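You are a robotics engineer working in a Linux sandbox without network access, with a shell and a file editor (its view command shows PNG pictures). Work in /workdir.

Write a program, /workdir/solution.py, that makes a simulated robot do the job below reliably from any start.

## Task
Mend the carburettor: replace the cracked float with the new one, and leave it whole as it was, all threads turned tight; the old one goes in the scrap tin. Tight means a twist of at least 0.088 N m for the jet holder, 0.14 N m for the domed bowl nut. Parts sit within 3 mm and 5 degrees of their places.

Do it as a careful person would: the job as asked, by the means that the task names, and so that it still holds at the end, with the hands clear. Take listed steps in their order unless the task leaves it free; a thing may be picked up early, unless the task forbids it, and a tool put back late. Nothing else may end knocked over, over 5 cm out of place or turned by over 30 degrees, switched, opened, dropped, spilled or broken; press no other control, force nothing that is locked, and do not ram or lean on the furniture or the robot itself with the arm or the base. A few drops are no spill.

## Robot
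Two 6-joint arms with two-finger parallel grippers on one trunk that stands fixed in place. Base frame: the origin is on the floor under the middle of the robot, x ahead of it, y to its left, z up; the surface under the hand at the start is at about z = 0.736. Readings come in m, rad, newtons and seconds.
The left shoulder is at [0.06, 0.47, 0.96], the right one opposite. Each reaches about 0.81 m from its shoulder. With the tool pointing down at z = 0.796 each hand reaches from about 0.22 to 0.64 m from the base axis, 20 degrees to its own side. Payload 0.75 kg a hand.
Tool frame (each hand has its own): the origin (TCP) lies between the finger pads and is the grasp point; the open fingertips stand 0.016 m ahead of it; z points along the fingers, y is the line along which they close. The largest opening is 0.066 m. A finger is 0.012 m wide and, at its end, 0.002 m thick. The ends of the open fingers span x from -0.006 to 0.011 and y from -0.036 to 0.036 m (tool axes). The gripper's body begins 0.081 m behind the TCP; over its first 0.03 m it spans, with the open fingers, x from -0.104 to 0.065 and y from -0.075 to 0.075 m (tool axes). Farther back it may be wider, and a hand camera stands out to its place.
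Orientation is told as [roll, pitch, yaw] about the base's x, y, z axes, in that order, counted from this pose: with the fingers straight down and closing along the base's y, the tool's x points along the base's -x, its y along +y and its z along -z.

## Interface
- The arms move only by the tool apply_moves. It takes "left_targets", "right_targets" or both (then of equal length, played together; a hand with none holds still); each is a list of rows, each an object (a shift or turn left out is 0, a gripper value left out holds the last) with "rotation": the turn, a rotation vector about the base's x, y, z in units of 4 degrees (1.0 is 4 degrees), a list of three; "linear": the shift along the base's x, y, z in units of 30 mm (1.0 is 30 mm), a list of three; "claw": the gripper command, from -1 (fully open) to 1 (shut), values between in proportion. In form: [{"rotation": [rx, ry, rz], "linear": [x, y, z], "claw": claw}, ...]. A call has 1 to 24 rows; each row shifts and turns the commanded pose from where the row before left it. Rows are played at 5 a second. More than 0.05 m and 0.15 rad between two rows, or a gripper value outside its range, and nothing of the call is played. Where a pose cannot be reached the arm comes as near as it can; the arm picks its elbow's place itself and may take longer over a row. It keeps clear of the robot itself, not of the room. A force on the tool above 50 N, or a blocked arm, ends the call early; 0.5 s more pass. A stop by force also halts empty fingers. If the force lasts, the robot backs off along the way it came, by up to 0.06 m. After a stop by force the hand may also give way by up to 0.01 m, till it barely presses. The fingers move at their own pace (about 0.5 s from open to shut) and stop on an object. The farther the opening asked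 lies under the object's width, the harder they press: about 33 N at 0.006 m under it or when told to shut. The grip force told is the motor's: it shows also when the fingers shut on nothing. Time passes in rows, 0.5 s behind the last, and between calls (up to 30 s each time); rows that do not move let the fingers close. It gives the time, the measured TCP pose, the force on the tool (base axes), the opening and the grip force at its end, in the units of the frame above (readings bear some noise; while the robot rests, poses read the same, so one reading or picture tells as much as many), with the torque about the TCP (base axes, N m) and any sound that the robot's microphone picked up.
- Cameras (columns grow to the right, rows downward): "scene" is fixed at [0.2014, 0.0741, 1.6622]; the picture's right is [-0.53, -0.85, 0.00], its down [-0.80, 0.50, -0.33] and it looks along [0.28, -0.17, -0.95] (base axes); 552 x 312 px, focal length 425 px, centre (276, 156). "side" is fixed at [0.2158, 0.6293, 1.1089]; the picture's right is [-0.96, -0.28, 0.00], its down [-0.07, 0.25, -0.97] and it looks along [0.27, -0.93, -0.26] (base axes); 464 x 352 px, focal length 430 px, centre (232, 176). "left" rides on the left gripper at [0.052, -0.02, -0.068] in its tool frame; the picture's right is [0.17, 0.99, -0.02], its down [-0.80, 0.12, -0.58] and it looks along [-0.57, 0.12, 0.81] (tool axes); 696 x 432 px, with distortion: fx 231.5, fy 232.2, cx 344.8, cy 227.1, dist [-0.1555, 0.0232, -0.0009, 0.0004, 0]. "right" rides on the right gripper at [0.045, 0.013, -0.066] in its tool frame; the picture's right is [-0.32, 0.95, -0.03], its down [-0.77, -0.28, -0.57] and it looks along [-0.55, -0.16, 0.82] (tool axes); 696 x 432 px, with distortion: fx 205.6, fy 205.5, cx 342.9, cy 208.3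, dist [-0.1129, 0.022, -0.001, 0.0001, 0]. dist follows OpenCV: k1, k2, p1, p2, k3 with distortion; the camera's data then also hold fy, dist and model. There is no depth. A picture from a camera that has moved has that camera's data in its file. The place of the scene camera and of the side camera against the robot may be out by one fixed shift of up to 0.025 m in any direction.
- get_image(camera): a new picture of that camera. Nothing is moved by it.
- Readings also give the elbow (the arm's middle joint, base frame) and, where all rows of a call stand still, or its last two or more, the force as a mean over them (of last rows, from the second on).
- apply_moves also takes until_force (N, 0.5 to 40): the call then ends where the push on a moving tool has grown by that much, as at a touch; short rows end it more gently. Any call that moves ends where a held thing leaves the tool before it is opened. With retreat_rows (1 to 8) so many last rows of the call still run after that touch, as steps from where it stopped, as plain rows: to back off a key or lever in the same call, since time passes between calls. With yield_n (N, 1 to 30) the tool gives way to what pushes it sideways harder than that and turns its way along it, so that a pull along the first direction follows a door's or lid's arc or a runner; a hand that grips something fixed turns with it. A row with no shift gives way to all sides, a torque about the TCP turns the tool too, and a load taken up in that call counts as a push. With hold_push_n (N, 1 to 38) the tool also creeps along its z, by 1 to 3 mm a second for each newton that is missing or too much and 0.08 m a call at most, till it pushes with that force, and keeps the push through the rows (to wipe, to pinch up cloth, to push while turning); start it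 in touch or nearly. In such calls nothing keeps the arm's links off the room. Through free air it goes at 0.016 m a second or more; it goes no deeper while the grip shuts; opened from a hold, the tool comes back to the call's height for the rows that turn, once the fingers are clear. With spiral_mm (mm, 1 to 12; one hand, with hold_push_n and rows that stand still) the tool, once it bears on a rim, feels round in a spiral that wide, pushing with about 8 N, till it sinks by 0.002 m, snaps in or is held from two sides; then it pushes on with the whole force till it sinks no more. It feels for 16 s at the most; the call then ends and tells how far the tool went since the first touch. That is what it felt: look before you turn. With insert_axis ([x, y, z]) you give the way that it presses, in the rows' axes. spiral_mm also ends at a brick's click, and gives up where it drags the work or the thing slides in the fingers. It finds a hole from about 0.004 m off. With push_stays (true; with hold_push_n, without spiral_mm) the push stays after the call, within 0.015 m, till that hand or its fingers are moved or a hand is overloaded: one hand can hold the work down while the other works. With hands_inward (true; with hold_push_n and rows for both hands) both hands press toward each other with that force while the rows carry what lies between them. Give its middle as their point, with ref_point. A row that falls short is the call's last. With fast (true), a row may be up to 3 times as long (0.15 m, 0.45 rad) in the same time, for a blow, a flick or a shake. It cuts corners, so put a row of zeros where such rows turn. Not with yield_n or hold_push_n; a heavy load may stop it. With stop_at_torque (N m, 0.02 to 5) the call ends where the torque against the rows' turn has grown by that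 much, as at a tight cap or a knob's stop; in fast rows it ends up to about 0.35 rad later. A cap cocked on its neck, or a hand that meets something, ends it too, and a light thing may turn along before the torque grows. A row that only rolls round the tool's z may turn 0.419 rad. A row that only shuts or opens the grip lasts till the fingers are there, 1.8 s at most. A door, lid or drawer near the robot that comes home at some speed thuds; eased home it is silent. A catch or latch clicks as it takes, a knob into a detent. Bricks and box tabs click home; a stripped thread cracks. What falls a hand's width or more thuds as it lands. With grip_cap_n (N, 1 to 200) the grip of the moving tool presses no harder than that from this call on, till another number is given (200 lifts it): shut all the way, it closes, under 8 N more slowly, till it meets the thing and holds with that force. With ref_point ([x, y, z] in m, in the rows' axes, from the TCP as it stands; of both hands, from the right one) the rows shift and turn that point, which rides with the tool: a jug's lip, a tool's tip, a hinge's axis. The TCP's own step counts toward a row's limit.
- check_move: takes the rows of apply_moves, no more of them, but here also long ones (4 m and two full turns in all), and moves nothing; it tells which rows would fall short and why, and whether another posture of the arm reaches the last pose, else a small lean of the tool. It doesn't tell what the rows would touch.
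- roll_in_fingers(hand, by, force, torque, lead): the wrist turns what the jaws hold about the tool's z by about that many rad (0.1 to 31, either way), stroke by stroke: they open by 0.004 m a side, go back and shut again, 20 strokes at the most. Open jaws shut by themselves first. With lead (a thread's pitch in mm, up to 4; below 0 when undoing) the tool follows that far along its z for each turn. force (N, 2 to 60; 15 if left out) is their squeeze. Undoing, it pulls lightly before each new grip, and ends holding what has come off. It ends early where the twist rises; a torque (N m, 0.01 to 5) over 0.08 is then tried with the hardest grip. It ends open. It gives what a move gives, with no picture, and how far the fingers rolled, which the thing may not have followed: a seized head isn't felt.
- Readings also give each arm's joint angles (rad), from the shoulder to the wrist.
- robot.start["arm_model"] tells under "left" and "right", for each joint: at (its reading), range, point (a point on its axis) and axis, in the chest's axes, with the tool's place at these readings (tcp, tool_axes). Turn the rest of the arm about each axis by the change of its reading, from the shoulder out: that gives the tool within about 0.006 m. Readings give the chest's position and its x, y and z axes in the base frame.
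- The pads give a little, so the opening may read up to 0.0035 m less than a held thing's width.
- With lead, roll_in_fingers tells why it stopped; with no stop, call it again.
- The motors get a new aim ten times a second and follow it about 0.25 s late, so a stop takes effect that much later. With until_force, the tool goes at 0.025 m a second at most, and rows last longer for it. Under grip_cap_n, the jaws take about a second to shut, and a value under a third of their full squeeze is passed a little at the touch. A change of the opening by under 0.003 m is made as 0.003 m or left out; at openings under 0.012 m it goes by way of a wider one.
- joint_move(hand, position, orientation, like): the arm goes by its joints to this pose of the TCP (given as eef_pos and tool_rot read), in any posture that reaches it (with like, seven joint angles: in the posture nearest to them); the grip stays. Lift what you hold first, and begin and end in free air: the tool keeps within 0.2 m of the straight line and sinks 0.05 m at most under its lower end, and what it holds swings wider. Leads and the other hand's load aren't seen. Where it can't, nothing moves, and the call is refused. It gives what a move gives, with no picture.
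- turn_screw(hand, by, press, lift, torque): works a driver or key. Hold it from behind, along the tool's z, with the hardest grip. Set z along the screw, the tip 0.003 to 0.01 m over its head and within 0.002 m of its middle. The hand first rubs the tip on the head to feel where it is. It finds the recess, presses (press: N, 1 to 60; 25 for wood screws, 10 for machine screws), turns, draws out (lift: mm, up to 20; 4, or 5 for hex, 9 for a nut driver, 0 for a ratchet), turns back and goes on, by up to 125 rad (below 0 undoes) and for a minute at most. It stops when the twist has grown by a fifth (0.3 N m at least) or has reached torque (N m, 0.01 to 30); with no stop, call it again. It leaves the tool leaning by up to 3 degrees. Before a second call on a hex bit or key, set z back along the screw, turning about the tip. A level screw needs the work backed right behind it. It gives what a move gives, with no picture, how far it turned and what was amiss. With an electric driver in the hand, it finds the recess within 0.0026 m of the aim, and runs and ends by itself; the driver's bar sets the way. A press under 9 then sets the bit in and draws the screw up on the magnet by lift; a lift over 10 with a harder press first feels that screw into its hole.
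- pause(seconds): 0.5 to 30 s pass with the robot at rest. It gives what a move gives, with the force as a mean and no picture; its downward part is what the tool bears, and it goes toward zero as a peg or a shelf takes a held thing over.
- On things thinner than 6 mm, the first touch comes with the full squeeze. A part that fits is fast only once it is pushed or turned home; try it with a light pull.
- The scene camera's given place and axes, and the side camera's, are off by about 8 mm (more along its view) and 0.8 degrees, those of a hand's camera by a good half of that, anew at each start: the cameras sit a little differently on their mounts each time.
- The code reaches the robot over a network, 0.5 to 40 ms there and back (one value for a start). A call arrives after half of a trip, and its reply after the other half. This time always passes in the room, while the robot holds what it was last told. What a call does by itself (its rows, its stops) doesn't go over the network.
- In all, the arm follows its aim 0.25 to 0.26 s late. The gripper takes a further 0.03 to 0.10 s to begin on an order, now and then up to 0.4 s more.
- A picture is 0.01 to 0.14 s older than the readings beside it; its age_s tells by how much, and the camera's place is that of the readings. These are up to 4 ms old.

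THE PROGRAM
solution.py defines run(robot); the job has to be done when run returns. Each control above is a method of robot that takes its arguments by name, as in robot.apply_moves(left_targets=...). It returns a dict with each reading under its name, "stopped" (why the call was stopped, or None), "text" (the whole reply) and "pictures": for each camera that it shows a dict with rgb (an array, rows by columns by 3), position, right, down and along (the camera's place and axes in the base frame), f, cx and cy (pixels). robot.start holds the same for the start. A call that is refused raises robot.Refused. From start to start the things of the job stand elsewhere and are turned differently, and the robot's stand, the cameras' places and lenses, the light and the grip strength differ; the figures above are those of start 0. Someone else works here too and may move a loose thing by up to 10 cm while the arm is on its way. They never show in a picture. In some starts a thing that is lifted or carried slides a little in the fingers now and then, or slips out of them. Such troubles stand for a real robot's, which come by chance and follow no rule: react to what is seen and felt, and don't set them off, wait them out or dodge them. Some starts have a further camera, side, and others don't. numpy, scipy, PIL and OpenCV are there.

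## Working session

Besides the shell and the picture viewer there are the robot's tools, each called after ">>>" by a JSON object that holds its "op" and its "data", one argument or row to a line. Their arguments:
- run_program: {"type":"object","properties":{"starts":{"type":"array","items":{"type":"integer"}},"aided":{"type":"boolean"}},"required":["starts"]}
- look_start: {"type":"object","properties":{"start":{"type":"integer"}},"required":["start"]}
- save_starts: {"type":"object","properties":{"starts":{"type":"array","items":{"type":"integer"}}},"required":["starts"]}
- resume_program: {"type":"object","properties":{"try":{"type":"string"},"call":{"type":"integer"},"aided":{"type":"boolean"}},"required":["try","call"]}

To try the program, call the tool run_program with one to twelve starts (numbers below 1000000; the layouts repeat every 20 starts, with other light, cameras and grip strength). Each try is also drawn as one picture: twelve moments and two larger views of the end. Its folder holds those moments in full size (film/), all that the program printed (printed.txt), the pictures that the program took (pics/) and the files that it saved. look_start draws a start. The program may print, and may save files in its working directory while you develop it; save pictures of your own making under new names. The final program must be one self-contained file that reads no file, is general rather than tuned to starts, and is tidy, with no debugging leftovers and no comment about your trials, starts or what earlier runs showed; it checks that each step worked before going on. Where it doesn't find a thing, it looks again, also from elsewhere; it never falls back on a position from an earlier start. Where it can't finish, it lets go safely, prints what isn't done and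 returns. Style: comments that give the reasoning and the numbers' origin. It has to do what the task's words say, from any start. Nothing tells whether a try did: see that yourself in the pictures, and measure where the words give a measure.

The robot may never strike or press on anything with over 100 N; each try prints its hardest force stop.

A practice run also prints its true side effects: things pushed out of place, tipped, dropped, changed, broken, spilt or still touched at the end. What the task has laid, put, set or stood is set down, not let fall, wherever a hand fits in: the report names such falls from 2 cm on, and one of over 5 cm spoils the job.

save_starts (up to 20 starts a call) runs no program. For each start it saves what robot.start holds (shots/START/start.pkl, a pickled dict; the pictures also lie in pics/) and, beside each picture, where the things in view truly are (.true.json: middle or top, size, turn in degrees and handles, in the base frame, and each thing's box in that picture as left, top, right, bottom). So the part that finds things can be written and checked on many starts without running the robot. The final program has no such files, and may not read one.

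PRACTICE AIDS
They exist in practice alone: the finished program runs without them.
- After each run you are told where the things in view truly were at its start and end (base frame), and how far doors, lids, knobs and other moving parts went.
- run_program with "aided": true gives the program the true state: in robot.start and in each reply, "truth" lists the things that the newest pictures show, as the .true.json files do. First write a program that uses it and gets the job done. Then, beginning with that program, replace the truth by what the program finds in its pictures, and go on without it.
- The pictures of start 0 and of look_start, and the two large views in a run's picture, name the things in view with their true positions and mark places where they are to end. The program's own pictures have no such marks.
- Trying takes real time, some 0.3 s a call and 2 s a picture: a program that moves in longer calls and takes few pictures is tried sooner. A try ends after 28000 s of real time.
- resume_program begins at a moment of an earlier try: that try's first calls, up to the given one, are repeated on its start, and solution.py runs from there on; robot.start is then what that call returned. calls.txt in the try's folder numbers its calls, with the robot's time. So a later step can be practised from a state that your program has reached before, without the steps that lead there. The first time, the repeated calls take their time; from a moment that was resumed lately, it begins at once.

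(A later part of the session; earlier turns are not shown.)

```bash
cd /workdir && sed -n 1,620p src/60_job.py
```

```text
# ---------------------------------------------------------------- the job

# Fingertip poses for the survey of the right arm (mirrored for the left), all over 4 cm above the tallest part:
# x, y, z, yaw, and the tilts away from the shoulder and across. Varied tilts and yaws bring out the offsets.
SURVEY = [(.36, -.50, .95, -.4, .1, -.1), (.36, -.42, .95, .3, 0, 0), (.42, -.34, .97, .5, .25, 0),
          (.28, -.30, .94, 0, 0, .2), (.36, -.25, .94, -.9, 0, 0), (.42, -.20, .95, .2, 0, -.2),
          (.34, -.18, .94, 1.4, 0, 0), (.34, -.16, .95, 2.4, 0, 0), (.30, -.14, .99, .8, -.2, 0),
          (.40, -.08, .96, 0, .3, 0), (.28, -.04, .95, -.6, 0, 0), (.33, 0, .96, .5, .3, .15),
          (.30, .06, .97, -.1, .45, -.15)]
SIXTH = np.pi / 3           # a hexagon's period
PITCH = 0.001               # of both threads
ROLL_END = 2.93             # the last joint's range is 3.05 rad either way
SIDE_LIMIT = 0.5            # a wall may stand by the bench: the hands go out little farther than the shoulders
TRUNK_FRONT = 0.135         # nearer than this x, the robot holds its hands off its own frame
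HARD_GRIP = 33              # N, all that the gripper has
PAD_MIDDLE = 0.002          # the pads lie this far along the tool's x; at their edge, a round part is squeezed out
MOST_LEAN = np.radians(46)  # leaning farther, the gripper's body would meet the table before the fingers do


class Job:
    def __init__(self, robot):
        self.arms = [Arm(robot, "right"), Arm(robot, "left")]
        self.working, self.last_round = None, None

    # ------------------------------------------------------------ getting to know the scene

    def stand_by(self, arm):
        place = arm.kin.shoulder * LEVEL + [0.24, 0, 0.99]
        arm.jump(arm.posture(place, arm.attitude(place)) - arm.offsets)

    def scan(self, arm, shift):
        mirror, views = 1 if arm.side == "right" else -1, []
        back = norm(arm.stand_back(FINGERS_DOWN, 0.2, 0.07))
        # A narrow lens leaves gaps, so it takes a second row of pictures on its way home, from farther back.
        for (x, y, z, yaw, lean, sway), back in [(pose, 0) for pose in SURVEY] + [
                (pose, back) for pose in SURVEY[::-1] if back > 0.04]:
            place = (np.array([x, y, z]) + shift) * [1, mirror, 1]
            outward = unit((place - arm.kin.shoulder) * LEVEL)
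            R = turn(lean * np.cross(outward, UP) + sway * mirror * outward) @ turn(UP * yaw * mirror) @ FINGERS_DOWN
            arm.glide(place - back * outward, R, pace=0.03, rest=4)
            views.append(arm.look())
        self.stand_by(arm)
        return views

    def survey(self):
        """Calibrate both arms and find all things; if anything is missed, look again from other places."""
        DEV.mark("survey")  #dev
        for shift in ((0, 0, 0), (0.02, 0, 0.02), (-0.03, 0.02, 0.01)):
            self.withdraw()
            try:
                views = {arm: self.scan(arm, shift) for arm in self.arms}
                self.find_body(views)
                self.find_things(views)
                return self.feel_heights(self.main)
            except Trouble as trouble:
                missed = trouble
                DEV.note("RESURVEY", trouble)  #dev
        raise missed

    def find_body(self, views):
        washers = {}
        for arm in self.arms:
            calibrate(arm, views[arm])
            score, washers[arm] = find_carburettor(views[arm], arm.table)
            DEV.note(arm.side, "carb", float(score), washers[arm] * 1e3, arm.table, arm.offsets * 1e3)  #dev
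            if score < 0.3:
                raise Trouble("the carburettor was not found")
        self.main = main = min(self.arms, key=lambda arm: norm((washers[arm] - arm.kin.shoulder) * LEVEL))
        self.table = main.table
        for arm in self.arms:       # each arm's own picture of the room is off by some mm: use the main arm's
            shift = np.r_[(washers[main] - washers[arm])[:2], main.table - arm.table]
            arm.shift_frame(shift)
            for view in views[arm]:
                view.C = view.C + shift
        middle, close = washers[main], None
        for _ in range(3):
            self.mm, self.foot = (middle[2] - self.table) / WASHER_MIDDLE, np.r_[middle[:2], self.table]
            close = close or self.walk_round(main)
            middle, share = fit(close, scaled(WASHER_EDGE, self.mm), middle, [0.005, 0.005, 0.01, 0.0005], reach=0.005)
        DEV.note("main", main.side, "foot", self.foot * 1e3, "scale", self.mm * 1e3, "share", share)  #dev
        if share < 0.5 or not 0.00085 < self.mm < 0.00115:
            raise Trouble("the carburettor's washer was not recognised")

    def size_parts(self):
        self.parts = {name: Part(name, self.mm, **sizes) for name, sizes in PARTS.items()}
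        for part in self.parts.values():
            part.place = self.seat(part)
        return self.parts["new float"]

    def find_things(self, views):
        score, self.tin, _ = max((find_tin(seen, self.foot, 0.35, TIN_SIZE * self.mm) for seen in views.values()),
                                 key=lambda found: found[0])
        DEV.note("tin", float(score), self.tin * 1e3)  #dev
        if score < 0.4:
            raise Trouble("the scrap tin was not found")
        new, middle = self.size_parts(), np.array([0.38, self.foot[1], self.table + BOARD_SIZE[2] * self.mm])
        places, scores, seen = max(((*search(seen[::2], new.rims, middle, 0.4, 0.003), seen) for seen in views.values()),
                                   key=lambda found: found[1].max())
        new.place, new.on = places[scores.argmax()], "table"
        DEV.note("float", scores.max(), scores[norm(places - new.place) > 0.02].max(), new.place * 1e3)  #dev
        if scores.max() < 0.65:
            raise Trouble("the new float was not found")
        self.board = Plan(seen, middle[2]).board(new.place, BOARD_SIZE * self.mm)
        spots, rooms = zip(*(Plan(seen, self.table).room() for seen in views.values()))
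        self.lay_out(spots[0], np.max(rooms, axis=0))

    def lay_out(self, spots, room):
        """Map where a part might stand, by each spot's distance from the nearest edge or pin, and the leaflet's height."""
        centre, yaw, size = self.board
        beyond = outside(spots, *self.board)
        # A pin stands up to 4 cm in from each corner of the board.
        from_pins = norm((np.abs((spots - centre) @ turn(UP * yaw)) - size / 2) * LEVEL) - 0.04
        self.room = np.where(beyond < 0, np.minimum(-beyond, from_pins), np.minimum(beyond, room))
        self.spots = spots + (beyond < 0)[..., None] * UP * size[2]
        # What is not wood behind the other things is the leaflet; it rises 14 mm for each 10 from its front edge.
        paper = (room == 0) & (spots[..., 0] > self.foot[0] + 0.12) & (beyond > 0.02) & (norm(spots - self.tin) > 0.1)
        self.leaflet = np.minimum(0.014 * np.maximum.accumulate(paper).cumsum(0), 0.22)

    def touch(self, arm, place):
        """The height at which the shut fingertips meet something near a place."""
        R = arm.attitude(place)
        self.travel(arm, arm.within_reach(place + 0.02 * UP, R, 0.25), R)
        arm.grip(15)
        if arm.creep(place - 0.014 * UP, R, step=0.0015) or arm.p[2] > place[2] + 0.007:
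            raise Trouble("the fingers do not feel things at the height where the camera saw them")
        felt = arm.p.copy()
        DEV.st(arm, place, "touch")  #dev
        arm.bear(0)
        arm.creep(felt + 0.012 * UP, R, step=0.004, limit=8)
        return felt[2]

    def feel_heights(self, arm):
        """Touch the nut and the table. The pictures leave heights unsure by some millimetres, and the
        slanted hand camera turns each of those into half a millimetre sideways."""
        seen, new_place = self.table + WASHER_MIDDLE * self.mm, self.parts["new float"].place
        top = self.touch(arm, self.foot + UP * NUT_TOP * self.mm)
        spot = self.parking_spot(arm, self.parts["jet holder"], 0.0)
        shift = (self.touch(arm, spot) - spot[2]) * UP
        self.foot, self.tin, self.spots = self.foot + shift, self.tin + shift, self.spots + shift
        self.table = self.foot[2]
        self.mm = (top - self.table) / NUT_TOP
        new = self.size_parts()
        new.place, new.on = new_place + shift, "table"
        # What the camera still gets wrong at the washer is its own place along the fingers.
        arm.mount = arm.mount[0] + UP * (seen - self.table - WASHER_MIDDLE * self.mm), arm.mount[1]
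        DEV.note("scale", self.mm * 1e3, "camera z", (seen - self.table - WASHER_MIDDLE * self.mm) * 1e3)  #dev
        for other in self.arms:
            other.shift_frame(shift * (other is not arm))

    # ------------------------------------------------------------ looking closely

    def seat(self, part):
        return self.foot + UP * part.seat

    def walk_round(self, arm, lean=0.0):
        """Three pictures of the carburettor from different sides, so that one-sided errors cancel."""
        if self.last_round and self.last_round[-1].motors is arm.motors and not lean:
            return self.last_round          # the hand has not moved since
        above, views = self.foot + UP * (NUT_TOP * self.mm + 0.02), []
        for spin in (0.5, -0.5, 0.0) if lean else (2.1, -2.1, 0.0):
            R = arm.attitude(self.foot, spin, lean)
            self.travel(arm, arm.within_reach(above + arm.stand_back(R, 0.09, 0.035), R, 0.25), R, FULL_OPENING)
            views.append(arm.look())
        self.last_round = None if lean else views
        return views

    def landmark(self):
        """The rims by which the body is known in its present state."""
        if self.parts["bowl"].on != "stud":
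            return scaled(GASKET, self.mm)
        if self.parts["domed nut"].on == "stud":
            return [(rings + [0, WASHER_MIDDLE * self.mm], *rest) for rings, *rest in scaled(WASHER_EDGE, self.mm)]
        return scaled([(STUD_RINGS, "not red" if self.parts["washer"].on == "stud" else "brass", FAR)], self.mm)

    def body_in(self, views, radius):
        """The body's foot in these views, or None if it is not within radius of where it stood."""
        places, scores = max((search(views, self.landmark(), self.foot + UP * z, radius) for z in (0, 0.003, -0.003)),
                             key=lambda found: found[1].max())
        foot, share = fit(views, self.landmark(), places[scores.argmax()], [0.003, 0.003, 0.003, 0.0002], 0.002)
        DEV.note("body", (foot - self.foot) * 1e3, scores.max(), share)  #dev
        return foot if scores.max() > 0.55 else None

    def locate_body(self, arm, lean=0.0):
        """The body stands loose and may have shifted. Only the main arm's view counts; the other's is laid onto it."""
        for _ in range(3):
            views = self.walk_round(arm, lean)
            foot = next((at for radius in (0.02, 0.12) for at in [self.body_in(views, radius)] if at is not None), None)
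            if foot is not None:
                moved = foot - self.foot
                if arm is self.main or norm(moved) > 0.025:
                    self.foot = self.foot + moved * LEVEL
                else:
                    arm.shift_frame(-moved)
                if norm(moved) < 0.008:
                    return
            self.last_round = None
        raise Trouble("the carburettor is no longer where it stood")

    def inspect(self, arm, part):
        """Score and place of a part at the stud: as low as it can go by itself, or (less likely) perched higher up."""
        views, found = self.walk_round(arm), []
        low = self.seat(part) + UP * np.clip(part.place[2] - self.seat(part)[2], 0, part.turns * PITCH)
        doubt = 0.3 if part.home else 0.15
        for rise in [0, *np.arange(0.006, self.table + STUD_TOP * self.mm + 0.003 - low[2], 0.003)]:
            places, scores = search(views, part.rims[:1], low + UP * rise, 0.025)
            found.append((scores.max() - doubt * (rise > 0), rise, places[scores.argmax()]))
        score, rise, place = max(found, key=lambda option: option[0])
        DEV.note("inspect", rise, score, (place - low) * 1e3)  #dev
        part.home = part.home and score > part.proof and not rise
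        return score, place

    def body(self):
        """Upright cylinders (foot, radius, height) round the carburettor's base, flanges and bowl."""
        return [(self.foot, 0.072, 0.025), (self.foot, 0.06, 0.09), (self.foot, 0.03, 0.155)]

    def things(self, but):
        loose = [(p.place, p.radius, p.height) for p in self.parts.values() if p.on == "table" and p is not but]
        return self.body() + [(self.tin, 0.066, 0.025)] + loose

    def vantages(self, arm, place, R):
        """Pictures from high over a place, then from six spots round it."""
        for offset in [np.zeros(3), *circles([(0.11, 0)], 6)]:
            spot = place + offset + arm.stand_back(R, 0.18, 0.07)
            spot[:2] = np.clip(spot[:2], (0.25, -SIDE_LIMIT), (0.52, SIDE_LIMIT))       # between trunk and leaflet
            self.travel(arm, self.overhead(arm, spot, R), R, None if arm.load else FULL_OPENING)
            yield arm.look(), offset

    def levels(self):
        return self.table, self.table + BOARD_SIZE[2] * self.mm

    def hide_body(self, view, share):
        """A copy of a view with that share of the carburettor's width masked: it has brass and steel of its own."""
        view = copy.copy(view)
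        view.hidden = view.hidden | cover(view, [at + circles([(share * r, 0), (share * r, h)]) for at, r, h in self.body()])
        return view

    def doubts(self, part, places):
        """What to take off the scores of places at the wrong height for the board, or where another part lies."""
        wrong = (outside(places, *self.board) < part.radius / 2) != (places[:, 2] > self.table + 0.004)
        return 0.1 * wrong + sum(norm((places - other.place) * LEVEL) < other.radius + 0.005
                                 for other in self.parts.values() if other is not part and other.on != "stud")

    def sight(self, view, part, centre, radius, levels):
        """Score and place of a part that stands upright at one of these heights."""
        found, views = [], [self.hide_body(view, 1.0 if radius > 0.1 else 0.7)]
        for level in levels:
            places, scores = search(views, part.marks, np.r_[centre[:2], level], radius)
            scores -= self.doubts(part, places)
            found.append((scores.max(), places[scores.argmax()]))
        score, place = max(found, key=lambda option: option[0])
        place = fit(views, part.rims, place, [0.003, 0.003, 1e-5, 0.0004])[0] if score > 0.3 else place
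        DEV.note("seen", (place - part.place) * 1e3, *[float(f[0]) for f in found])  #dev
        return score, place

    def sight_again(self, arm, part):
        score, place = self.sight(arm.look(), part, part.place, 0.015, [part.place[2]])
        if score < 0.4:
            raise Mishap("the %s has been moved" % part.name)
< truncated lines 260-349 >
            else:
                raise Trouble("the scrap tin cannot be found")
            moved, self.tin = norm(tin - self.tin), tin
            if moved < 0.012:
                return

    # ------------------------------------------------------------ moving about

    def withdraw(self):
        """Lift the working hand clear and put both arms to their own sides."""
        if self.working:
            self.working.glide(self.overhead(self.working, self.working.p, self.working.R), self.working.R)
        for arm in [self.working] if self.working else self.arms:
            self.stand_by(arm)
        self.working = None

    def travel(self, arm, place, R, opening=None):
        """Go to a pose by way of a level that is above everything, and come to rest there."""
        if self.working not in (None, arm):
            self.withdraw()
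        self.working = arm
        low = min(place[2], arm.p[2]) < self.table + STUD_TOP * self.mm
        if norm((place - arm.p) * LEVEL) > 0.012 or (low and norm(turn_between(arm.R, R)) > 0.1):
            for waypoint, axes in ((arm.p, arm.R), (place, R)):
                waypoint = self.overhead(arm, waypoint, axes)
                arm.glide(waypoint, axes)
                arm.settle(waypoint, axes, 0.006)
            arm.refresh()
        arm.glide(place, R, pace=0.012)
        arm.settle(place, R, 0.002, 0.004)
        arm.steady(opening=opening)

    def overhead(self, arm, place, R):
        return arm.within_reach(np.r_[place[:2], self.table + NUT_TOP * self.mm + 0.03], R, 0.4)

    def clearance(self, arm, part, place, R, opening):
        """Least gap between what stands about and the open hand, wrist and forearm, round a part at a place."""
        hand = [corner for corners in finger_solids(opening) for corner in corners]
        hand += itertools.product(np.linspace(-0.104, 0.065, 9), np.linspace(-0.075, 0.075, 8), (-0.081, -0.12, -0.16))
        hand = place + UP * part.hold + (np.array(hand) - UP * TIP) @ R.T
        wrist = place - 0.22 * R[:, 2] + circles([(0.04, -0.03)], 8)
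        hand = np.vstack([hand] + [wrist + share * (arm.kin.shoulder - wrist) for share in (0, 0.15, 0.3)])
        paper = ndimage.map_coordinates(self.leaflet, (hand - self.spots[0, 0]).T[:2] / 0.01, order=0, mode="nearest")
        gaps = [np.maximum(norm((hand - at) * LEVEL) - radius, hand[:, 2] - at[2] - height)
                for at, radius, height in self.things(part) if norm((place - at) * LEVEL) > 0.03]
        gaps += [np.where(paper > 0, (hand[:, 2] - self.table - paper) / 2, 1.0),
                 SIDE_LIMIT + 0.13 - np.abs(hand[:, 1]), hand[:, 0] - TRUNK_FRONT]
        return np.min(gaps)

    def strain(self, arm, part, place, R):
        """What speaks against these tool axes, at a place and high over it: a straight elbow or wrist, a near miss."""
        low, high = postures = [arm.kin.posture(np.r_[place[:2], z] - R[:, 2] * TIP, R)
                                for z in (place[2], self.table + STUD_TOP * self.mm + 0.012 + part.hold)]
        if not all(q is not None and arm.kin.allows(q) and q[2] > 0.25 and q[4] > 0.28 for q in postures):
            return np.inf
        gap = self.clearance(arm, part, place, R, part.opening)
        return 2 * max(0.75 - high[2], 0) + 2 * max(0.45 - low[4], 0) + 30 * max(0.015 - gap, 0) + 300 * max(-gap, 0)

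    def stance(self, arm, part, place, lean):
        """The cost and the tool axes of the best way for this arm to hold a part at a place with this lean.
        Scrap may go into the tin a little tilted: at 0.24 rad the float's edge dips by 5 mm."""
        tilts = (0, 0.12, -0.12, 0.24, -0.24) if norm((place - self.tin) * LEVEL) < 0.001 else (0,)
        ways = [(lean + tilt + 1.5 * abs(tilt) + 0.1 * abs(spin), arm.attitude(place, spin, lean + tilt))
                for tilt in tilts for spin in (0, 0.3, -0.3, 0.6, -0.6, 1, -1, 1.5, -1.5, 2, -2, 2.6, -2.6)
                if lean + tilt == 0 or (lean + tilt > 0 and abs(spin) <= 0.6)]
        return min(((cost + self.strain(arm, part, place, R), R) for cost, R in ways), key=lambda way: way[0])

    def slant(self, arm, part, place, headings, inner, outer):
        """The cost and the tool axes that lean a direction in the tool (inner) nearest to one in the room (outer)."""
        ways = [turn(UP * heading) @ turn([0, lean, 0]) @ FINGERS_DOWN
                for lean in np.linspace(-MOST_LEAN, MOST_LEAN, 7) for heading in headings]
        return min(((np.arccos(0.9999 * outer @ R @ inner) + 0.3 * self.strain(arm, part, place, R), R) for R in ways),
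                   key=lambda way: way[0])

    def route(self, part, places):
        """The arm and lean that best serve all these places. Small parts are left to the main arm, held upright."""
        leans = np.radians(np.arange(0, 41, 5)) if not part.small else [0.0]
        arms = self.arms if "float" in part.name else [self.main]
        cost, arm, lean = min(((sum(self.stance(arm, part, place, lean)[0] for place in places), arm, lean)
                               for arm in arms for lean in leans), key=lambda way: way[0] + 0.1 * (way[1] is not self.main))
        DEV.note("route", arm.side, lean, cost)  #dev
        if cost == np.inf:
            raise Trouble("the %s is out of reach" % part.name)
        return arm, lean

    def free_spots(self, arm, part):
        """Spots with room for a part. First come those at easy reach (0.42 m from the shoulder), near the
        carburettor but clear of trunk and leaflet; the fixed table is liked better than the loose board."""
        need = max(part.radius, part.opening / 2) + 0.022
        free = (self.room > need) & (np.abs(self.spots[..., 1]) < SIDE_LIMIT)
        for at, radius, height in self.things(part):
            free &= norm((self.spots - at) * LEVEL) > need + radius + min(max(height, part.height), 0.04)
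        spots = self.spots[free]
        cost = (np.abs(norm((spots - arm.kin.shoulder) * LEVEL) - 0.42) + 0.3 * norm(spots - self.foot)
                + 3 * np.maximum(0.19 - norm(spots - self.foot), 0) + 0.06 * (spots[:, 2] > self.table + 0.004)
                + np.maximum(0.06 - self.room[free], 0)
                + 2 * np.maximum(spots[:, 0] - self.foot[0] - 0.1, 0) + 2 * np.maximum(0.3 - spots[:, 0], 0))
        if not len(spots):
            raise Trouble("there is no free place for the %s" % part.name)
        return spots[np.argsort(cost)][:300]

    def parking_spot(self, arm, part, lean):
        for spot in self.free_spots(arm, part):
            if self.stance(arm, part, spot, lean)[0] < lean + 0.3:
                return spot
        raise Trouble("no free place for the %s is within reach" % part.name)

    # ------------------------------------------------------------ taking and setting down

    def grip_point(self, part, R, height):
        """Where the fingertips go to hold a part at that height; nuts stay near the axis that they turn on."""
        back = PAD_MIDDLE / 3 if part.turns else part.back if hasattr(part, "back") else PAD_MIDDLE
        # A leaning fingertip's lowest corner hangs lower, by its 8 mm half width times the lean.
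        return part.place - back * unit(R[:, 0] * LEVEL) + UP * (height + 0.008 * norm(R[:2, 2]))

    def touch_down(self, arm, part, R):
        """Lower the open fingers till they rest beside the part, which tells how high it lies."""
        goal = self.grip_point(part, R, part.rest)
        arm.creep(goal - 0.014 * UP, R, step=0.0015)
        arm.bear(1 if part.hold else 3)
        DEV.st(arm, goal, "touched")  #dev
        if abs(arm.p[2] - goal[2]) > (0.012 if part.on == "table" else 0.006):
            raise Mishap("the fingers did not get round the %s" % part.name)
        if part.on == "table":
            part.place = part.place + UP * (arm.p[2] - goal[2])

    def rest_round(self, arm, part, R):
        """Bring the fingertips to rest on both sides of a part that is too thin to take from a hover."""
        arm.release(part.width + 0.009)
        for _ in range(5):
            self.touch_down(arm, part, R)
            if part.on == "table":
                self.sight_again(arm, part)
            goal = self.grip_point(part, R, 0)
            miss = (goal - arm.p) @ R
            DEV.note("miss", miss * 1e3)  #dev
            if -0.002 < miss[0] < 0.003 and abs(miss[1]) < 0.002:
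                return True
            arm.creep(goal + 0.003 * UP, R, limit=8)
            arm.settle(np.r_[goal[:2], arm.p[2]], R)
        return False

    def hover_round(self, arm, part, R):
        """Bring the fingertips to both sides of a part, at its holding height."""
        arm.release(part.opening)
        if part.on == "table":
            self.touch_down(arm, part, R)
            free = arm.creep(self.grip_point(part, R, part.hold), R, limit=8)
            self.sight_again(arm, part)             # the touch may have dragged the part or the board along
        else:
            free = arm.creep(self.grip_point(part, R, part.hold), R)
        goal = self.grip_point(part, R, part.hold)
        if free:
            arm.settle(np.r_[goal[:2], max(goal[2], arm.p[2] - 0.001)], R)
            arm.steady()
        else:
            arm.bear(0)
        DEV.st(arm, goal, "pre-grip")  #dev
        return arm.p[2] < goal[2] + 0.003 and norm((arm.p - goal) * LEVEL) < 0.0025

    def grasp(self, arm, part, R):
        """Close on a part from just above it."""
        if not (self.hover_round if part.hold else self.rest_round)(arm, part, R):
            raise Mishap("the fingers did not get round the %s" % part.name)
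        arm.grip(part.squeeze)
        DEV.st(arm, part.place, "gripped")  #dev
        if not -0.004 < arm.width - part.width < 0.003:     # the pads give up to 3.5 mm
            raise Mishap("the fingers missed the %s" % part.name)
        arm.carry(part)
        DEV.snap(arm)  #dev

    def rise(self, arm, part):
        """Open, and go straight up till the fingers are clear of the part and the stud."""
        top = max(arm.p[2], part.place[2] + part.height)
        if norm((arm.p - self.foot) * LEVEL) < 0.03:
            top = max(top, self.table + STUD_TOP * self.mm)
        line, R = arm.tcp + arm.R[:, 2] * TIP, arm.R
        arm.release(max(part.opening, arm.width + 0.008))
        DEV.st(arm, line, "released")  #dev
        arm.creep(arm.within_reach(np.r_[line[:2], top + 0.008], R, 0.25), R, step=0.004, limit=8)

    def let_go(self, arm, part, on):
        """Take the pressure off first, or the opening fingers would drag the part."""
        arm.bear(1)
        part.place, part.on = arm.p.copy(), on
        self.rise(arm, part)

    def set_down(self, arm, part, lean, on):
        DEV.mark("set " + part.name)  #dev
        if on == "tin":
            self.locate_tin(arm, part, lean)
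        place = self.tin + UP * TIN_FLOOR * self.mm if on == "tin" else self.parking_spot(arm, part, lean)
        R = self.stance(arm, part, place, lean)[1]
        self.travel(arm, place + UP * (0.035 if on == "tin" else 0.022), R)
        DEV.snap(arm)  #dev
        if arm.creep(place - 0.014 * UP, R):
            raise Trouble("nothing took the %s's weight" % part.name)
        DEV.st(arm, place, "down")  #dev
        self.let_go(arm, part, on)
        DEV.snap(arm)  #dev

    def pick_up(self, arm, part, lean):
        DEV.mark("pick " + part.name)  #dev
        was = part.place
        if not self.look_for(arm, part, lean) or norm(part.place - was) > 0.02 or part.axis[2] < 1:
            raise Mishap("the %s has been moved" % part.name)
        R = self.stance(arm, part, part.place, lean)[1]
        self.travel(arm, part.place + UP * (part.height + 0.015), R, FULL_OPENING)
        self.sight_again(arm, part)
        self.grasp(arm, part, R)
        arm.creep(arm.p + 0.008 * UP, R, step=0.004, limit=8)

    def stand_up(self, arm, part):
        """Take a part that has fallen over, or into a tight spot, with the hand leaning;
        then set it down at a free spot, leaning whichever way brings it nearest to upright."""
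        DEV.mark("stand " + part.name)  #dev
        any_way = np.radians(np.arange(0, 360, 30))
        along = (part.place - self.foot) * LEVEL if part.on == "body" else part.axis      # the fingers close across it
        headings = any_way if along[2] else any_way[::6] + np.arctan2(*along[1::-1])
        R = self.slant(arm, part, part.place, headings, -UP, part.axis)[1]
        if self.strain(arm, part, part.place, R) > 10:
            raise Trouble("the fallen %s cannot be reached" % part.name)
        middle, across = part.place + part.middle(part.axis), part.width if part.axis[2] > 0 else 2 * part.radius
        goal = middle + R @ [-0.003, 0, 0.004]              # the part's middle well on the pads
        self.travel(arm, goal + UP * (part.radius + 0.015), R, across + 0.016)
        if not arm.creep(goal, R):
            arm.bear(0)
        arm.grip(min(part.squeeze, 10))
        DEV.st(arm, goal, "gripped", R[2, 0])  #dev
        if not 0.75 < arm.width / across < 1.25:
            raise Mishap("the fingers missed the %s" % part.name)
        part.place, axis = middle, part.axis @ arm.R
        arm.carry(part)
        DEV.snap(arm)  #dev
        _, R, spot = min(((*self.slant(arm, part, spot, any_way, axis, UP), spot)
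                          for spot in self.free_spots(arm, part)[::20]), key=lambda way: round(way[0], 1))
        self.travel(arm, spot + UP * (part.radius + 0.025), R)
        if arm.creep(spot - 0.01 * UP, R):
            raise Trouble("nothing took the %s's weight" % part.name)
        DEV.st(arm, spot, "down", arm.R @ axis)  #dev
        # Let go while still on its edge, it would fall back; dragged along, it swings on over between the fingers.
        for _ in range(3 if R[2] @ axis < 0.7 else 0):
            arm.bear(4)
            arm.nudge(-0.007 * unit(R @ axis * LEVEL), R)
        arm.bear(0)
        DEV.snap(arm)  #dev
        part.place = np.r_[arm.p[:2], spot[2]]
        arm.release(FULL_OPENING)
        arm.creep(arm.p + UP * 2 * part.radius, R, step=0.004, limit=8)

    # ------------------------------------------------------------ on and off the stud

    def draw_off(self, arm, R):
        above = self.foot + UP * (STUD_TOP * self.mm + 0.01)
        free = arm.creep(above, R, step=0.003, limit=4.5)
        DEV.st(arm, above, "drawn", free)  #dev
        DEV.snap(arm)  #dev
        return free

    def take_off(self, arm, part, lean):
        DEV.mark("take " + part.name)  #dev
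        R, part.home = arm.attitude(self.foot, 0.0, lean), False
        part.place = np.r_[self.foot[:2], part.place[2]]
        if part.turns:
            return self.unscrew(arm, part)
        self.grasp(arm, part, R)
        for angle in (0.6, -1.2, 1.2, -1.2, 0.6):
            if self.draw_off(arm, R):
                return
            arm.bear(-2)            # a part that binds on the stud comes loose when twisted under a light pull
            if not lean:
```

```bash
cd /workdir && sed -n 258,352p src/60_job.py
```

```text
        if score < 0.4:
            raise Mishap("the %s has been moved" % part.name)
        part.place = place

    def sight_fallen(self, views, part, centre, radius):
        """Score, place and axis of a part that may lie on any face, searched in tiles of 3 cm."""
        views, found = [self.hide_body(view, 0.7) for view in views], []
        images = [measure(view, part.rims[0][1]) for view in views]
        tiles = level_grid(centre[:2] - radius, centre[:2] + radius + 0.001, 0.03, 0).reshape(-1, 3)
        ways, step = (12, 0.0012) if radius else (24, 0.0005)
        for axis, level, tile in itertools.product(part.ways_to_lie(ways), self.levels(), tiles):
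            grid = level_grid(tile[:2] - 0.015, tile[:2] + 0.015, step, level)
            places = grid.reshape(-1, 3)
            fits = np.mean([[outline(view, image, solid, places).reshape(grid.shape[:2])
                             for view, image in zip(views, images)] for solid in part.solids(axis)], axis=0)
            # The views may disagree on the place by 2 mm, which must not count against the shape.
            scores = (0.85 * ndimage.maximum_filter(fits, (1, 9, 9)) + 0.15 * fits).mean(0).ravel()
            scores += 0.04 * (axis[2] > 0) - self.doubts(part, places)
            found.append((scores.max(), places[scores.argmax()], axis))
        DEV.note("fallen", *max(found, key=lambda f: f[0]), "upright", max(f[0] for f in found if f[2][2] > 0), "else", max([0] + [f[0] for f in found if f[2] @ max(found, key=lambda f: f[0])[2] < 0.7]))  #dev
        return max(found, key=lambda option: option[0])

    def examine(self, arm, part, near):
        """Look at a place from three sides, as closely as there is room for, and note how the part lies there."""
        views = []
        for spin in (2.0, -2.0, 0.0):
            R = arm.attitude(near, spin)
            for height in np.linspace(2 * part.radius + 0.015, 0.18, 7):
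                place = arm.within_reach(near + UP * height + arm.stand_back(R, height, 0.02), R, 0.45)
                if self.clearance(arm, part, place - UP * part.hold, R, FULL_OPENING) > 0.012:
                    self.travel(arm, place, R, FULL_OPENING)
                    views.append(arm.look())
                    break
        score, place, axis = self.sight_fallen(views, part, near, 0) if views else (0, None, None)
        if score > 0.45:
            part.place, part.axis, part.on = place, axis, "table"
        return score > 0.45

    def look_for(self, arm, part, lean, upset=False):
        """Find a loose part 10 cm round its last place (farther from the later vantages); gives the view or None."""
        for view, offset in self.vantages(arm, part.place, arm.attitude(part.place, 0.0, lean)):
            for radius in (0.015, 0.13):
                score, place = self.sight(view, part, part.place + offset * (radius > 0.1), radius, self.levels())
                if score > (0.7 if radius > 0.1 else 0.62):
                    part.place, part.axis, part.on = place, UP, "table"
                    if upset and part.falls:        # from afar, a fallen part can pass for an upright one
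                        self.examine(arm, part, place)
                    return view
            score, place, _ = self.sight_fallen([view], part, part.place + offset, 0.12)
            if score > 0.55 and self.examine(arm, part, place):
                return view
        return None

    def look_in_hand(self, arm, part):
        """A part may have slid along the pads as they shut or on the way: steer by where it is now."""
        view = arm.look(with_load=True)
        places, scores = search([view], part.held, arm.p, 0.006, 0.0006)
        scores[np.abs((places - arm.p) @ arm.R[:, 1]) > 0.0015] = 0
        if scores.max() > 0.5:
            part.place = fit([view], part.held, places[scores.argmax()], [0.002, 0.002, 1e-5, 0.0002], 0.0012)[0]
            DEV.note("in hand", (part.place - arm.p) @ arm.R * 1e3, scores.max(), arm.point * 1e3)  #dev
            arm.carry(part)

    def lies_in_tin(self, view, part):
        view.hidden = view.hidden | cover(view, [part.place + circles([(part.radius, 0), (part.radius, part.height)])])
        score, tin, yaw = find_tin([view], np.r_[part.place[:2], self.table], 0.13, TIN_SIZE * self.mm)
        DEV.note("in tin", float(score), (tin - part.place) * 1e3)  #dev
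        return score > 0.25 and outside(part.place, tin, yaw, TIN_SIZE * self.mm) < -part.radius / 2

    def track_down(self, arm, part, lean, upset):
        """See where a part has got to. A doubtful match on the stud counts only if the table shows none."""
        at_stud = norm((part.place - self.foot) * LEVEL) < 0.03
        score, place = self.inspect(self.main, part) if at_stud else (0, None)
        view = None if part.home or score > 0.72 else self.look_for(arm, part, lean, upset)
        if view and part.name == "cracked float" and self.lies_in_tin(view, part):
            part.on = "tin"
        elif not view and score > 0.55:
            part.place, part.on = place, "stud"
            self.locate_body(self.main)
            if part.small and norm((place - self.foot) * LEVEL) > 0.007:
                # It lies beside the stud, where the bowl's dome is some 3 mm lower.
                part.place, part.on, part.home = place - 0.003 * UP, "body", False
        elif not view:
            raise Trouble("the %s cannot be found" % part.name)

    def locate_tin(self, arm, part, lean):
        for _ in range(3):
            for view, _ in self.vantages(arm, self.tin, self.stance(arm, part, self.tin, lean)[1]):
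                score, tin, _ = find_tin([view], self.tin, 0.13, TIN_SIZE * self.mm)
                DEV.note("tin", float(score), (tin - self.tin) * 1e3)  #dev
                if score > 0.35:
                    break
            else:
                raise Trouble("the scrap tin cannot be found")
            moved, self.tin = norm(tin - self.tin), tin
```

```bash
cd /workdir && sed -n 620,846p src/60_job.py
```

```text
            if not lean:
                arm.roll(angle)
                R = arm.upright()
        self.thread_on(arm, part, R)
        self.let_go(arm, part, "stud")
        raise Mishap("the %s sticks on the stud" % part.name)

    def thread_on(self, arm, part, R):
        """Lower the held part over the stud till it rests on its seat, or a nut on its thread.

        Sliding it about would drag the loose body or tip the part in the fingers. So where it lands too high
        it is lifted again, and tried at the likeliest spot that the landings so far have not ruled out."""
        goal = self.seat(part) + UP * part.turns * PITCH
        spots = level_grid(goal[:2] - 0.004, goal[:2] + 0.004, 0.0004, goal[2]).reshape(-1, 3)
        chance = np.exp(-norm((spots - goal) @ R * [1, 1.5, 1]) / 0.0012)     # the fingers centre it along their y
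        for _ in range(10):
            spot, above_tip = spots[chance.argmax()], self.table + STUD_TOP * self.mm + 0.004
            if arm.p[2] > above_tip + 0.002:
                arm.creep(np.r_[spot[:2], above_tip], R)
            arm.settle(np.r_[spot[:2], arm.p[2]], R, 0.0004)
            arm.creep(spot - 0.005 * UP, R, step=0.0015 if part.hold else 0.001)
            DEV.st(arm, goal, "contact", (spot - goal) * 1e3)  #dev
            DEV.snap(arm)  #dev
            if arm.p[2] < goal[2] + part.leeway:
                return True
            if part.name == "washer" and arm.p[2] < above_tip - 0.006:
                break                       # only a washer that has tipped in the fingers stops below the stud's tip
            slack = 0.0016 if arm.p[2] > goal[2] + 0.0105 else 0.001        # the fits get closer toward the seat
            chance *= 1 - 0.97 * np.exp(-(norm((spots - arm.p) * LEVEL) / slack) ** 4)
            arm.bear(0)
            arm.creep(arm.p + 0.003 * UP, R, limit=8)
        return False

    def put_on(self, arm, part, lean):
        DEV.mark("put " + part.name)  #dev
        R = arm.attitude(self.foot, 2.6 if part.turns else 0.0, lean)       # wound back for a long first stroke
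        self.travel(arm, arm.within_reach(self.foot + UP * (STUD_TOP * self.mm + 0.016), R, 0.2), R)
        if part.held:
            self.look_in_hand(arm, part)
        DEV.snap(arm)  #dev
        if not self.thread_on(arm, part, R):
            raise Mishap("the %s did not go over the stud" % part.name)
        if part.turns:
            self.screw_down(arm, part)
        else:
            self.let_go(arm, part, "stud")
        part.home = True

    # ------------------------------------------------------------ threads

    def regrip(self, arm, part, end, squeeze, back=0.0):
        """Open, roll by whole sixths toward one end (+1, -1) of the wrist's range, centre and grip again."""
        arm.release(part.opening + 0.004)
        views, angle = [], end * SIXTH * np.floor((ROLL_END - end * arm.aim[5]) / SIXTH)
        for step in (angle - end * np.pi, end * np.pi):
            arm.roll(step, fast=True, rest=2)
            views.append(arm.look())
        # A stroke off centre drags the loose body along. From opposite sides, an error in height cancels.
        places, scores = search(views, part.rims, part.place, 0.01)
        if scores.max() > 0.4:
            seen, share = fit(views, part.rims, places[scores.argmax()], [0.002, 0.002, 0.002, 0.0004], 0.002)
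            DEV.note("nut at", (seen - part.place) * 1e3, scores.max(), share)  #dev
            self.foot, part.place = np.r_[seen[:2], self.table], np.r_[seen[:2], part.place[2]]
        arm.refresh()
        goal = part.place + UP * part.hold - back * arm.upright()[:, 0]
        arm.settle(goal, arm.upright(), 0.0008)
        arm.steady()
        arm.grip(squeeze)
        DEV.st(arm, goal, "regrip")  #dev
        if abs(arm.width - part.width) > 0.004:
            raise Mishap("the fingers missed the %s" % part.name)

    def face_flats(self, arm, part):
        """Feel the hexagon's width at three angles and turn the fingers to where it is least."""
        widths = []
        for _ in range(3):
            arm.grip(10)
            widths.append(arm.width)
            arm.release(part.opening)
            arm.roll(SIXTH / 3)
        widest = np.angle(np.dot(widths, np.exp(2j * np.pi * np.arange(3) / 3))) / 6
        DEV.note("flats", np.array(widths) * 1e3, widest)  #dev
        arm.roll(widest - SIXTH / 2)

    def unscrew(self, arm, part):
        arm.release(part.opening)
        arm.creep(part.place + UP * part.hold, arm.upright())
        arm.steady()
        self.face_flats(arm, part)
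        turns, start, free = 0.0, part.place[2], self.seat(part)[2] + part.turns * PITCH
        while turns < part.turns + 4:
            self.regrip(arm, part, 1, part.squeeze if turns else HARD_GRIP)
            arm.bear(1 if turns else 8)         # keeps the loose body from turning along while the thread breaks free
            before = arm.q[5]
            arm.roll(-ROLL_END - arm.aim[5])
            turns += (before - arm.q[5]) / (2 * np.pi)
            part.place[2] = min(start + turns * PITCH, free)
            DEV.st(arm, self.seat(part), "undone", turns)  #dev
            arm.bear(1)
            if turns > part.turns + 0.9:
                arm.carry(part)
                DEV.snap(arm)  #dev
                if self.draw_off(arm, arm.upright()):
                    return
                arm.bear(0)
                arm.carry(None)
        raise Mishap("the %s does not come off" % part.name)

    def screw_down(self, arm, part):
        """Run the nut down its thread, in short steps near the end, till the twist rises; then tighten it."""
        turns, twists, start = 0.0, [], self.seat(part)[2] + part.turns * PITCH
        while turns < part.turns + 3:
            arm.bear(5 if arm.load else 3)
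            snug = False
            while arm.aim[5] < ROLL_END - 0.2 and not snug:
                step = min(0.4 if turns < part.turns - 1.5 else 0.14, ROLL_END - 0.1 - arm.aim[5])
                arm.roll(step)
                turns += step / (2 * np.pi)
                twists.append(arm.moment[2])
                idle = np.median(twists)                    # what the wrist's own friction reads
                snug = len(twists) > 4 and twists[-1] > idle + 0.06 and arm.twist() > idle + 0.05
            DEV.st(arm, self.seat(part), "snug" if snug else "done up", turns, np.array(twists[-4:]) - idle)  #dev
            if arm.load and arm.p[2] > start + 0.0014 and self.draw_off(arm, arm.upright()):
                raise Mishap("the %s did not take its thread" % part.name)
            part.place, part.on = self.seat(part) + UP * max(part.turns - turns, 0) * PITCH, "stud"
            arm.carry(None)
            arm.bear(1)
            if snug and self.tighten(arm, part, idle):
                return self.rise(arm, part)
            self.regrip(arm, part, -1, part.squeeze, PAD_MIDDLE / 2 * (turns > part.turns - 1))
        raise Mishap("the %s does not get tight" % part.name)

    def tighten(self, arm, part, idle):
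        """Turn on till three readings in a row average 0.11 N m past the figure asked (one is good to 0.02).
        It is done briskly and pressing down, because the loose body creeps round for as long as the twist lasts."""
        self.regrip(arm, part, -1, HARD_GRIP, PAD_MIDDLE)
        arm.bear(12)
        twists, reached = [0.0, 0.0], 0.0
        while reached < part.torque + 0.11 and len(twists) < (22 if reached > 0.04 else 10):
            arm.roll(0.04, rest=0)                          # the twist grows by 0.008 N m for each degree
            twists.append(arm.moment[2] - idle)
            reached = max(reached, np.mean(twists[-3:]))
        DEV.note("twists", np.array(twists[2:]))  #dev
        DEV.st(arm, self.seat(part), "tight")  #dev
        arm.bear(1)
        DEV.snap(arm)  #dev
        return reached > part.torque + 0.05

    # ------------------------------------------------------------ the steps

    def back_off(self, part):
        """Get the hand out of a mishap: put down what it still holds, else just open and rise."""
        arm = self.working
        lean = np.arcsin(norm(arm.R[:2, 2]))
        for _ in range(3):
            with contextlib.suppress(Mishap):
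                if not arm.load:
                    return self.rise(arm, part)
                if norm((arm.p - self.foot) * LEVEL) < 0.03:
                    arm.bear(0)
                    if not self.draw_off(arm, arm.R):
                        return self.let_go(arm, part, "stud")
                return self.set_down(arm, part, lean if lean > 0.05 else 0.0, "table")
        raise Trouble("the %s hand cannot get clear of the %s" % (arm.side, part.name))

    def move(self, name, to):
        """Bring a part to the table, the tin or the stud, and see that it is there; go on from wherever it is."""
        part, reason = self.parts[name], "the %s does not stay in its place" % name
        for _ in range(12):
            self.locate_body(self.main)
            goals = {"table": [], "tin": [self.tin], "stud": [self.seat(part)]}[to]
            arm, lean = self.route(part, [part.place] + goals)
            if arm is not self.main or lean:
                self.locate_body(arm, lean)
            cramped = self.stance(arm, part, part.place, lean)[0] > lean + 1.5
            upset = part.on == "body" or (part.on == "table" and (part.axis[2] < 1 or cramped))
            try:
                if upset:
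                    self.stand_up(arm, part)
                elif part.on == "table" and to == "stud":
                    self.pick_up(arm, part, lean)
                    self.put_on(arm, part, lean)
                else:                       # a part that sits badly goes by way of the table, for a straight grip
                    (self.take_off if part.on == "stud" else self.pick_up)(arm, part, lean)
                    self.set_down(arm, part, lean, "tin" if to == "tin" else "table")
            except Mishap as mishap:
                reason, upset = str(mishap), True
                DEV.note("MISHAP", reason, arm.p * 1e3)  #dev
                DEV.snap(arm)  #dev
                self.back_off(part)
            self.track_down(arm, part, lean, upset)
            if part.on == to and {"table": part.axis[2] == 1, "tin": True, "stud": part.home}[to]:
                return
        raise Trouble(reason)

    def finish(self):
        """Lower whatever is still held till something takes its weight, let go, and take the hands away."""
        arm = self.working
        if arm and arm.load:
            arm.creep(np.r_[arm.p[:2], self.table - 0.01], arm.R)
            self.let_go(arm, arm.load, None)
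        if arm:
            arm.release(FULL_OPENING)
        self.withdraw()


OUTER_PARTS = ["domed nut", "washer", "bowl", "jet holder", "baffle"]
STEPS = ([(name, "table") for name in OUTER_PARTS] + [("cracked float", "tin"), ("new float", "stud")]
         + [(name, "stud") for name in reversed(OUTER_PARTS)])


def run(robot):
    job, to_do = Job(robot), list(STEPS)
    try:
        job.survey()
        while to_do:
            DEV.checkpoint(job, len(STEPS) - len(to_do))  #dev
            job.move(*to_do[0])
            to_do.pop(0)
    except (Trouble, robot.Refused) as trouble:
        print("Stopped: %s. Not done: %s." % (trouble, ", ".join("%s to the %s" % step for step in to_do)))
        DEV.note(_tb.format_exc())  #dev
    try:
        job.finish()
    except (Trouble, robot.Refused) as trouble:
        print("The hands are not clear: %s." % trouble)
    DEV.note("END", len(to_do))  #dev
```

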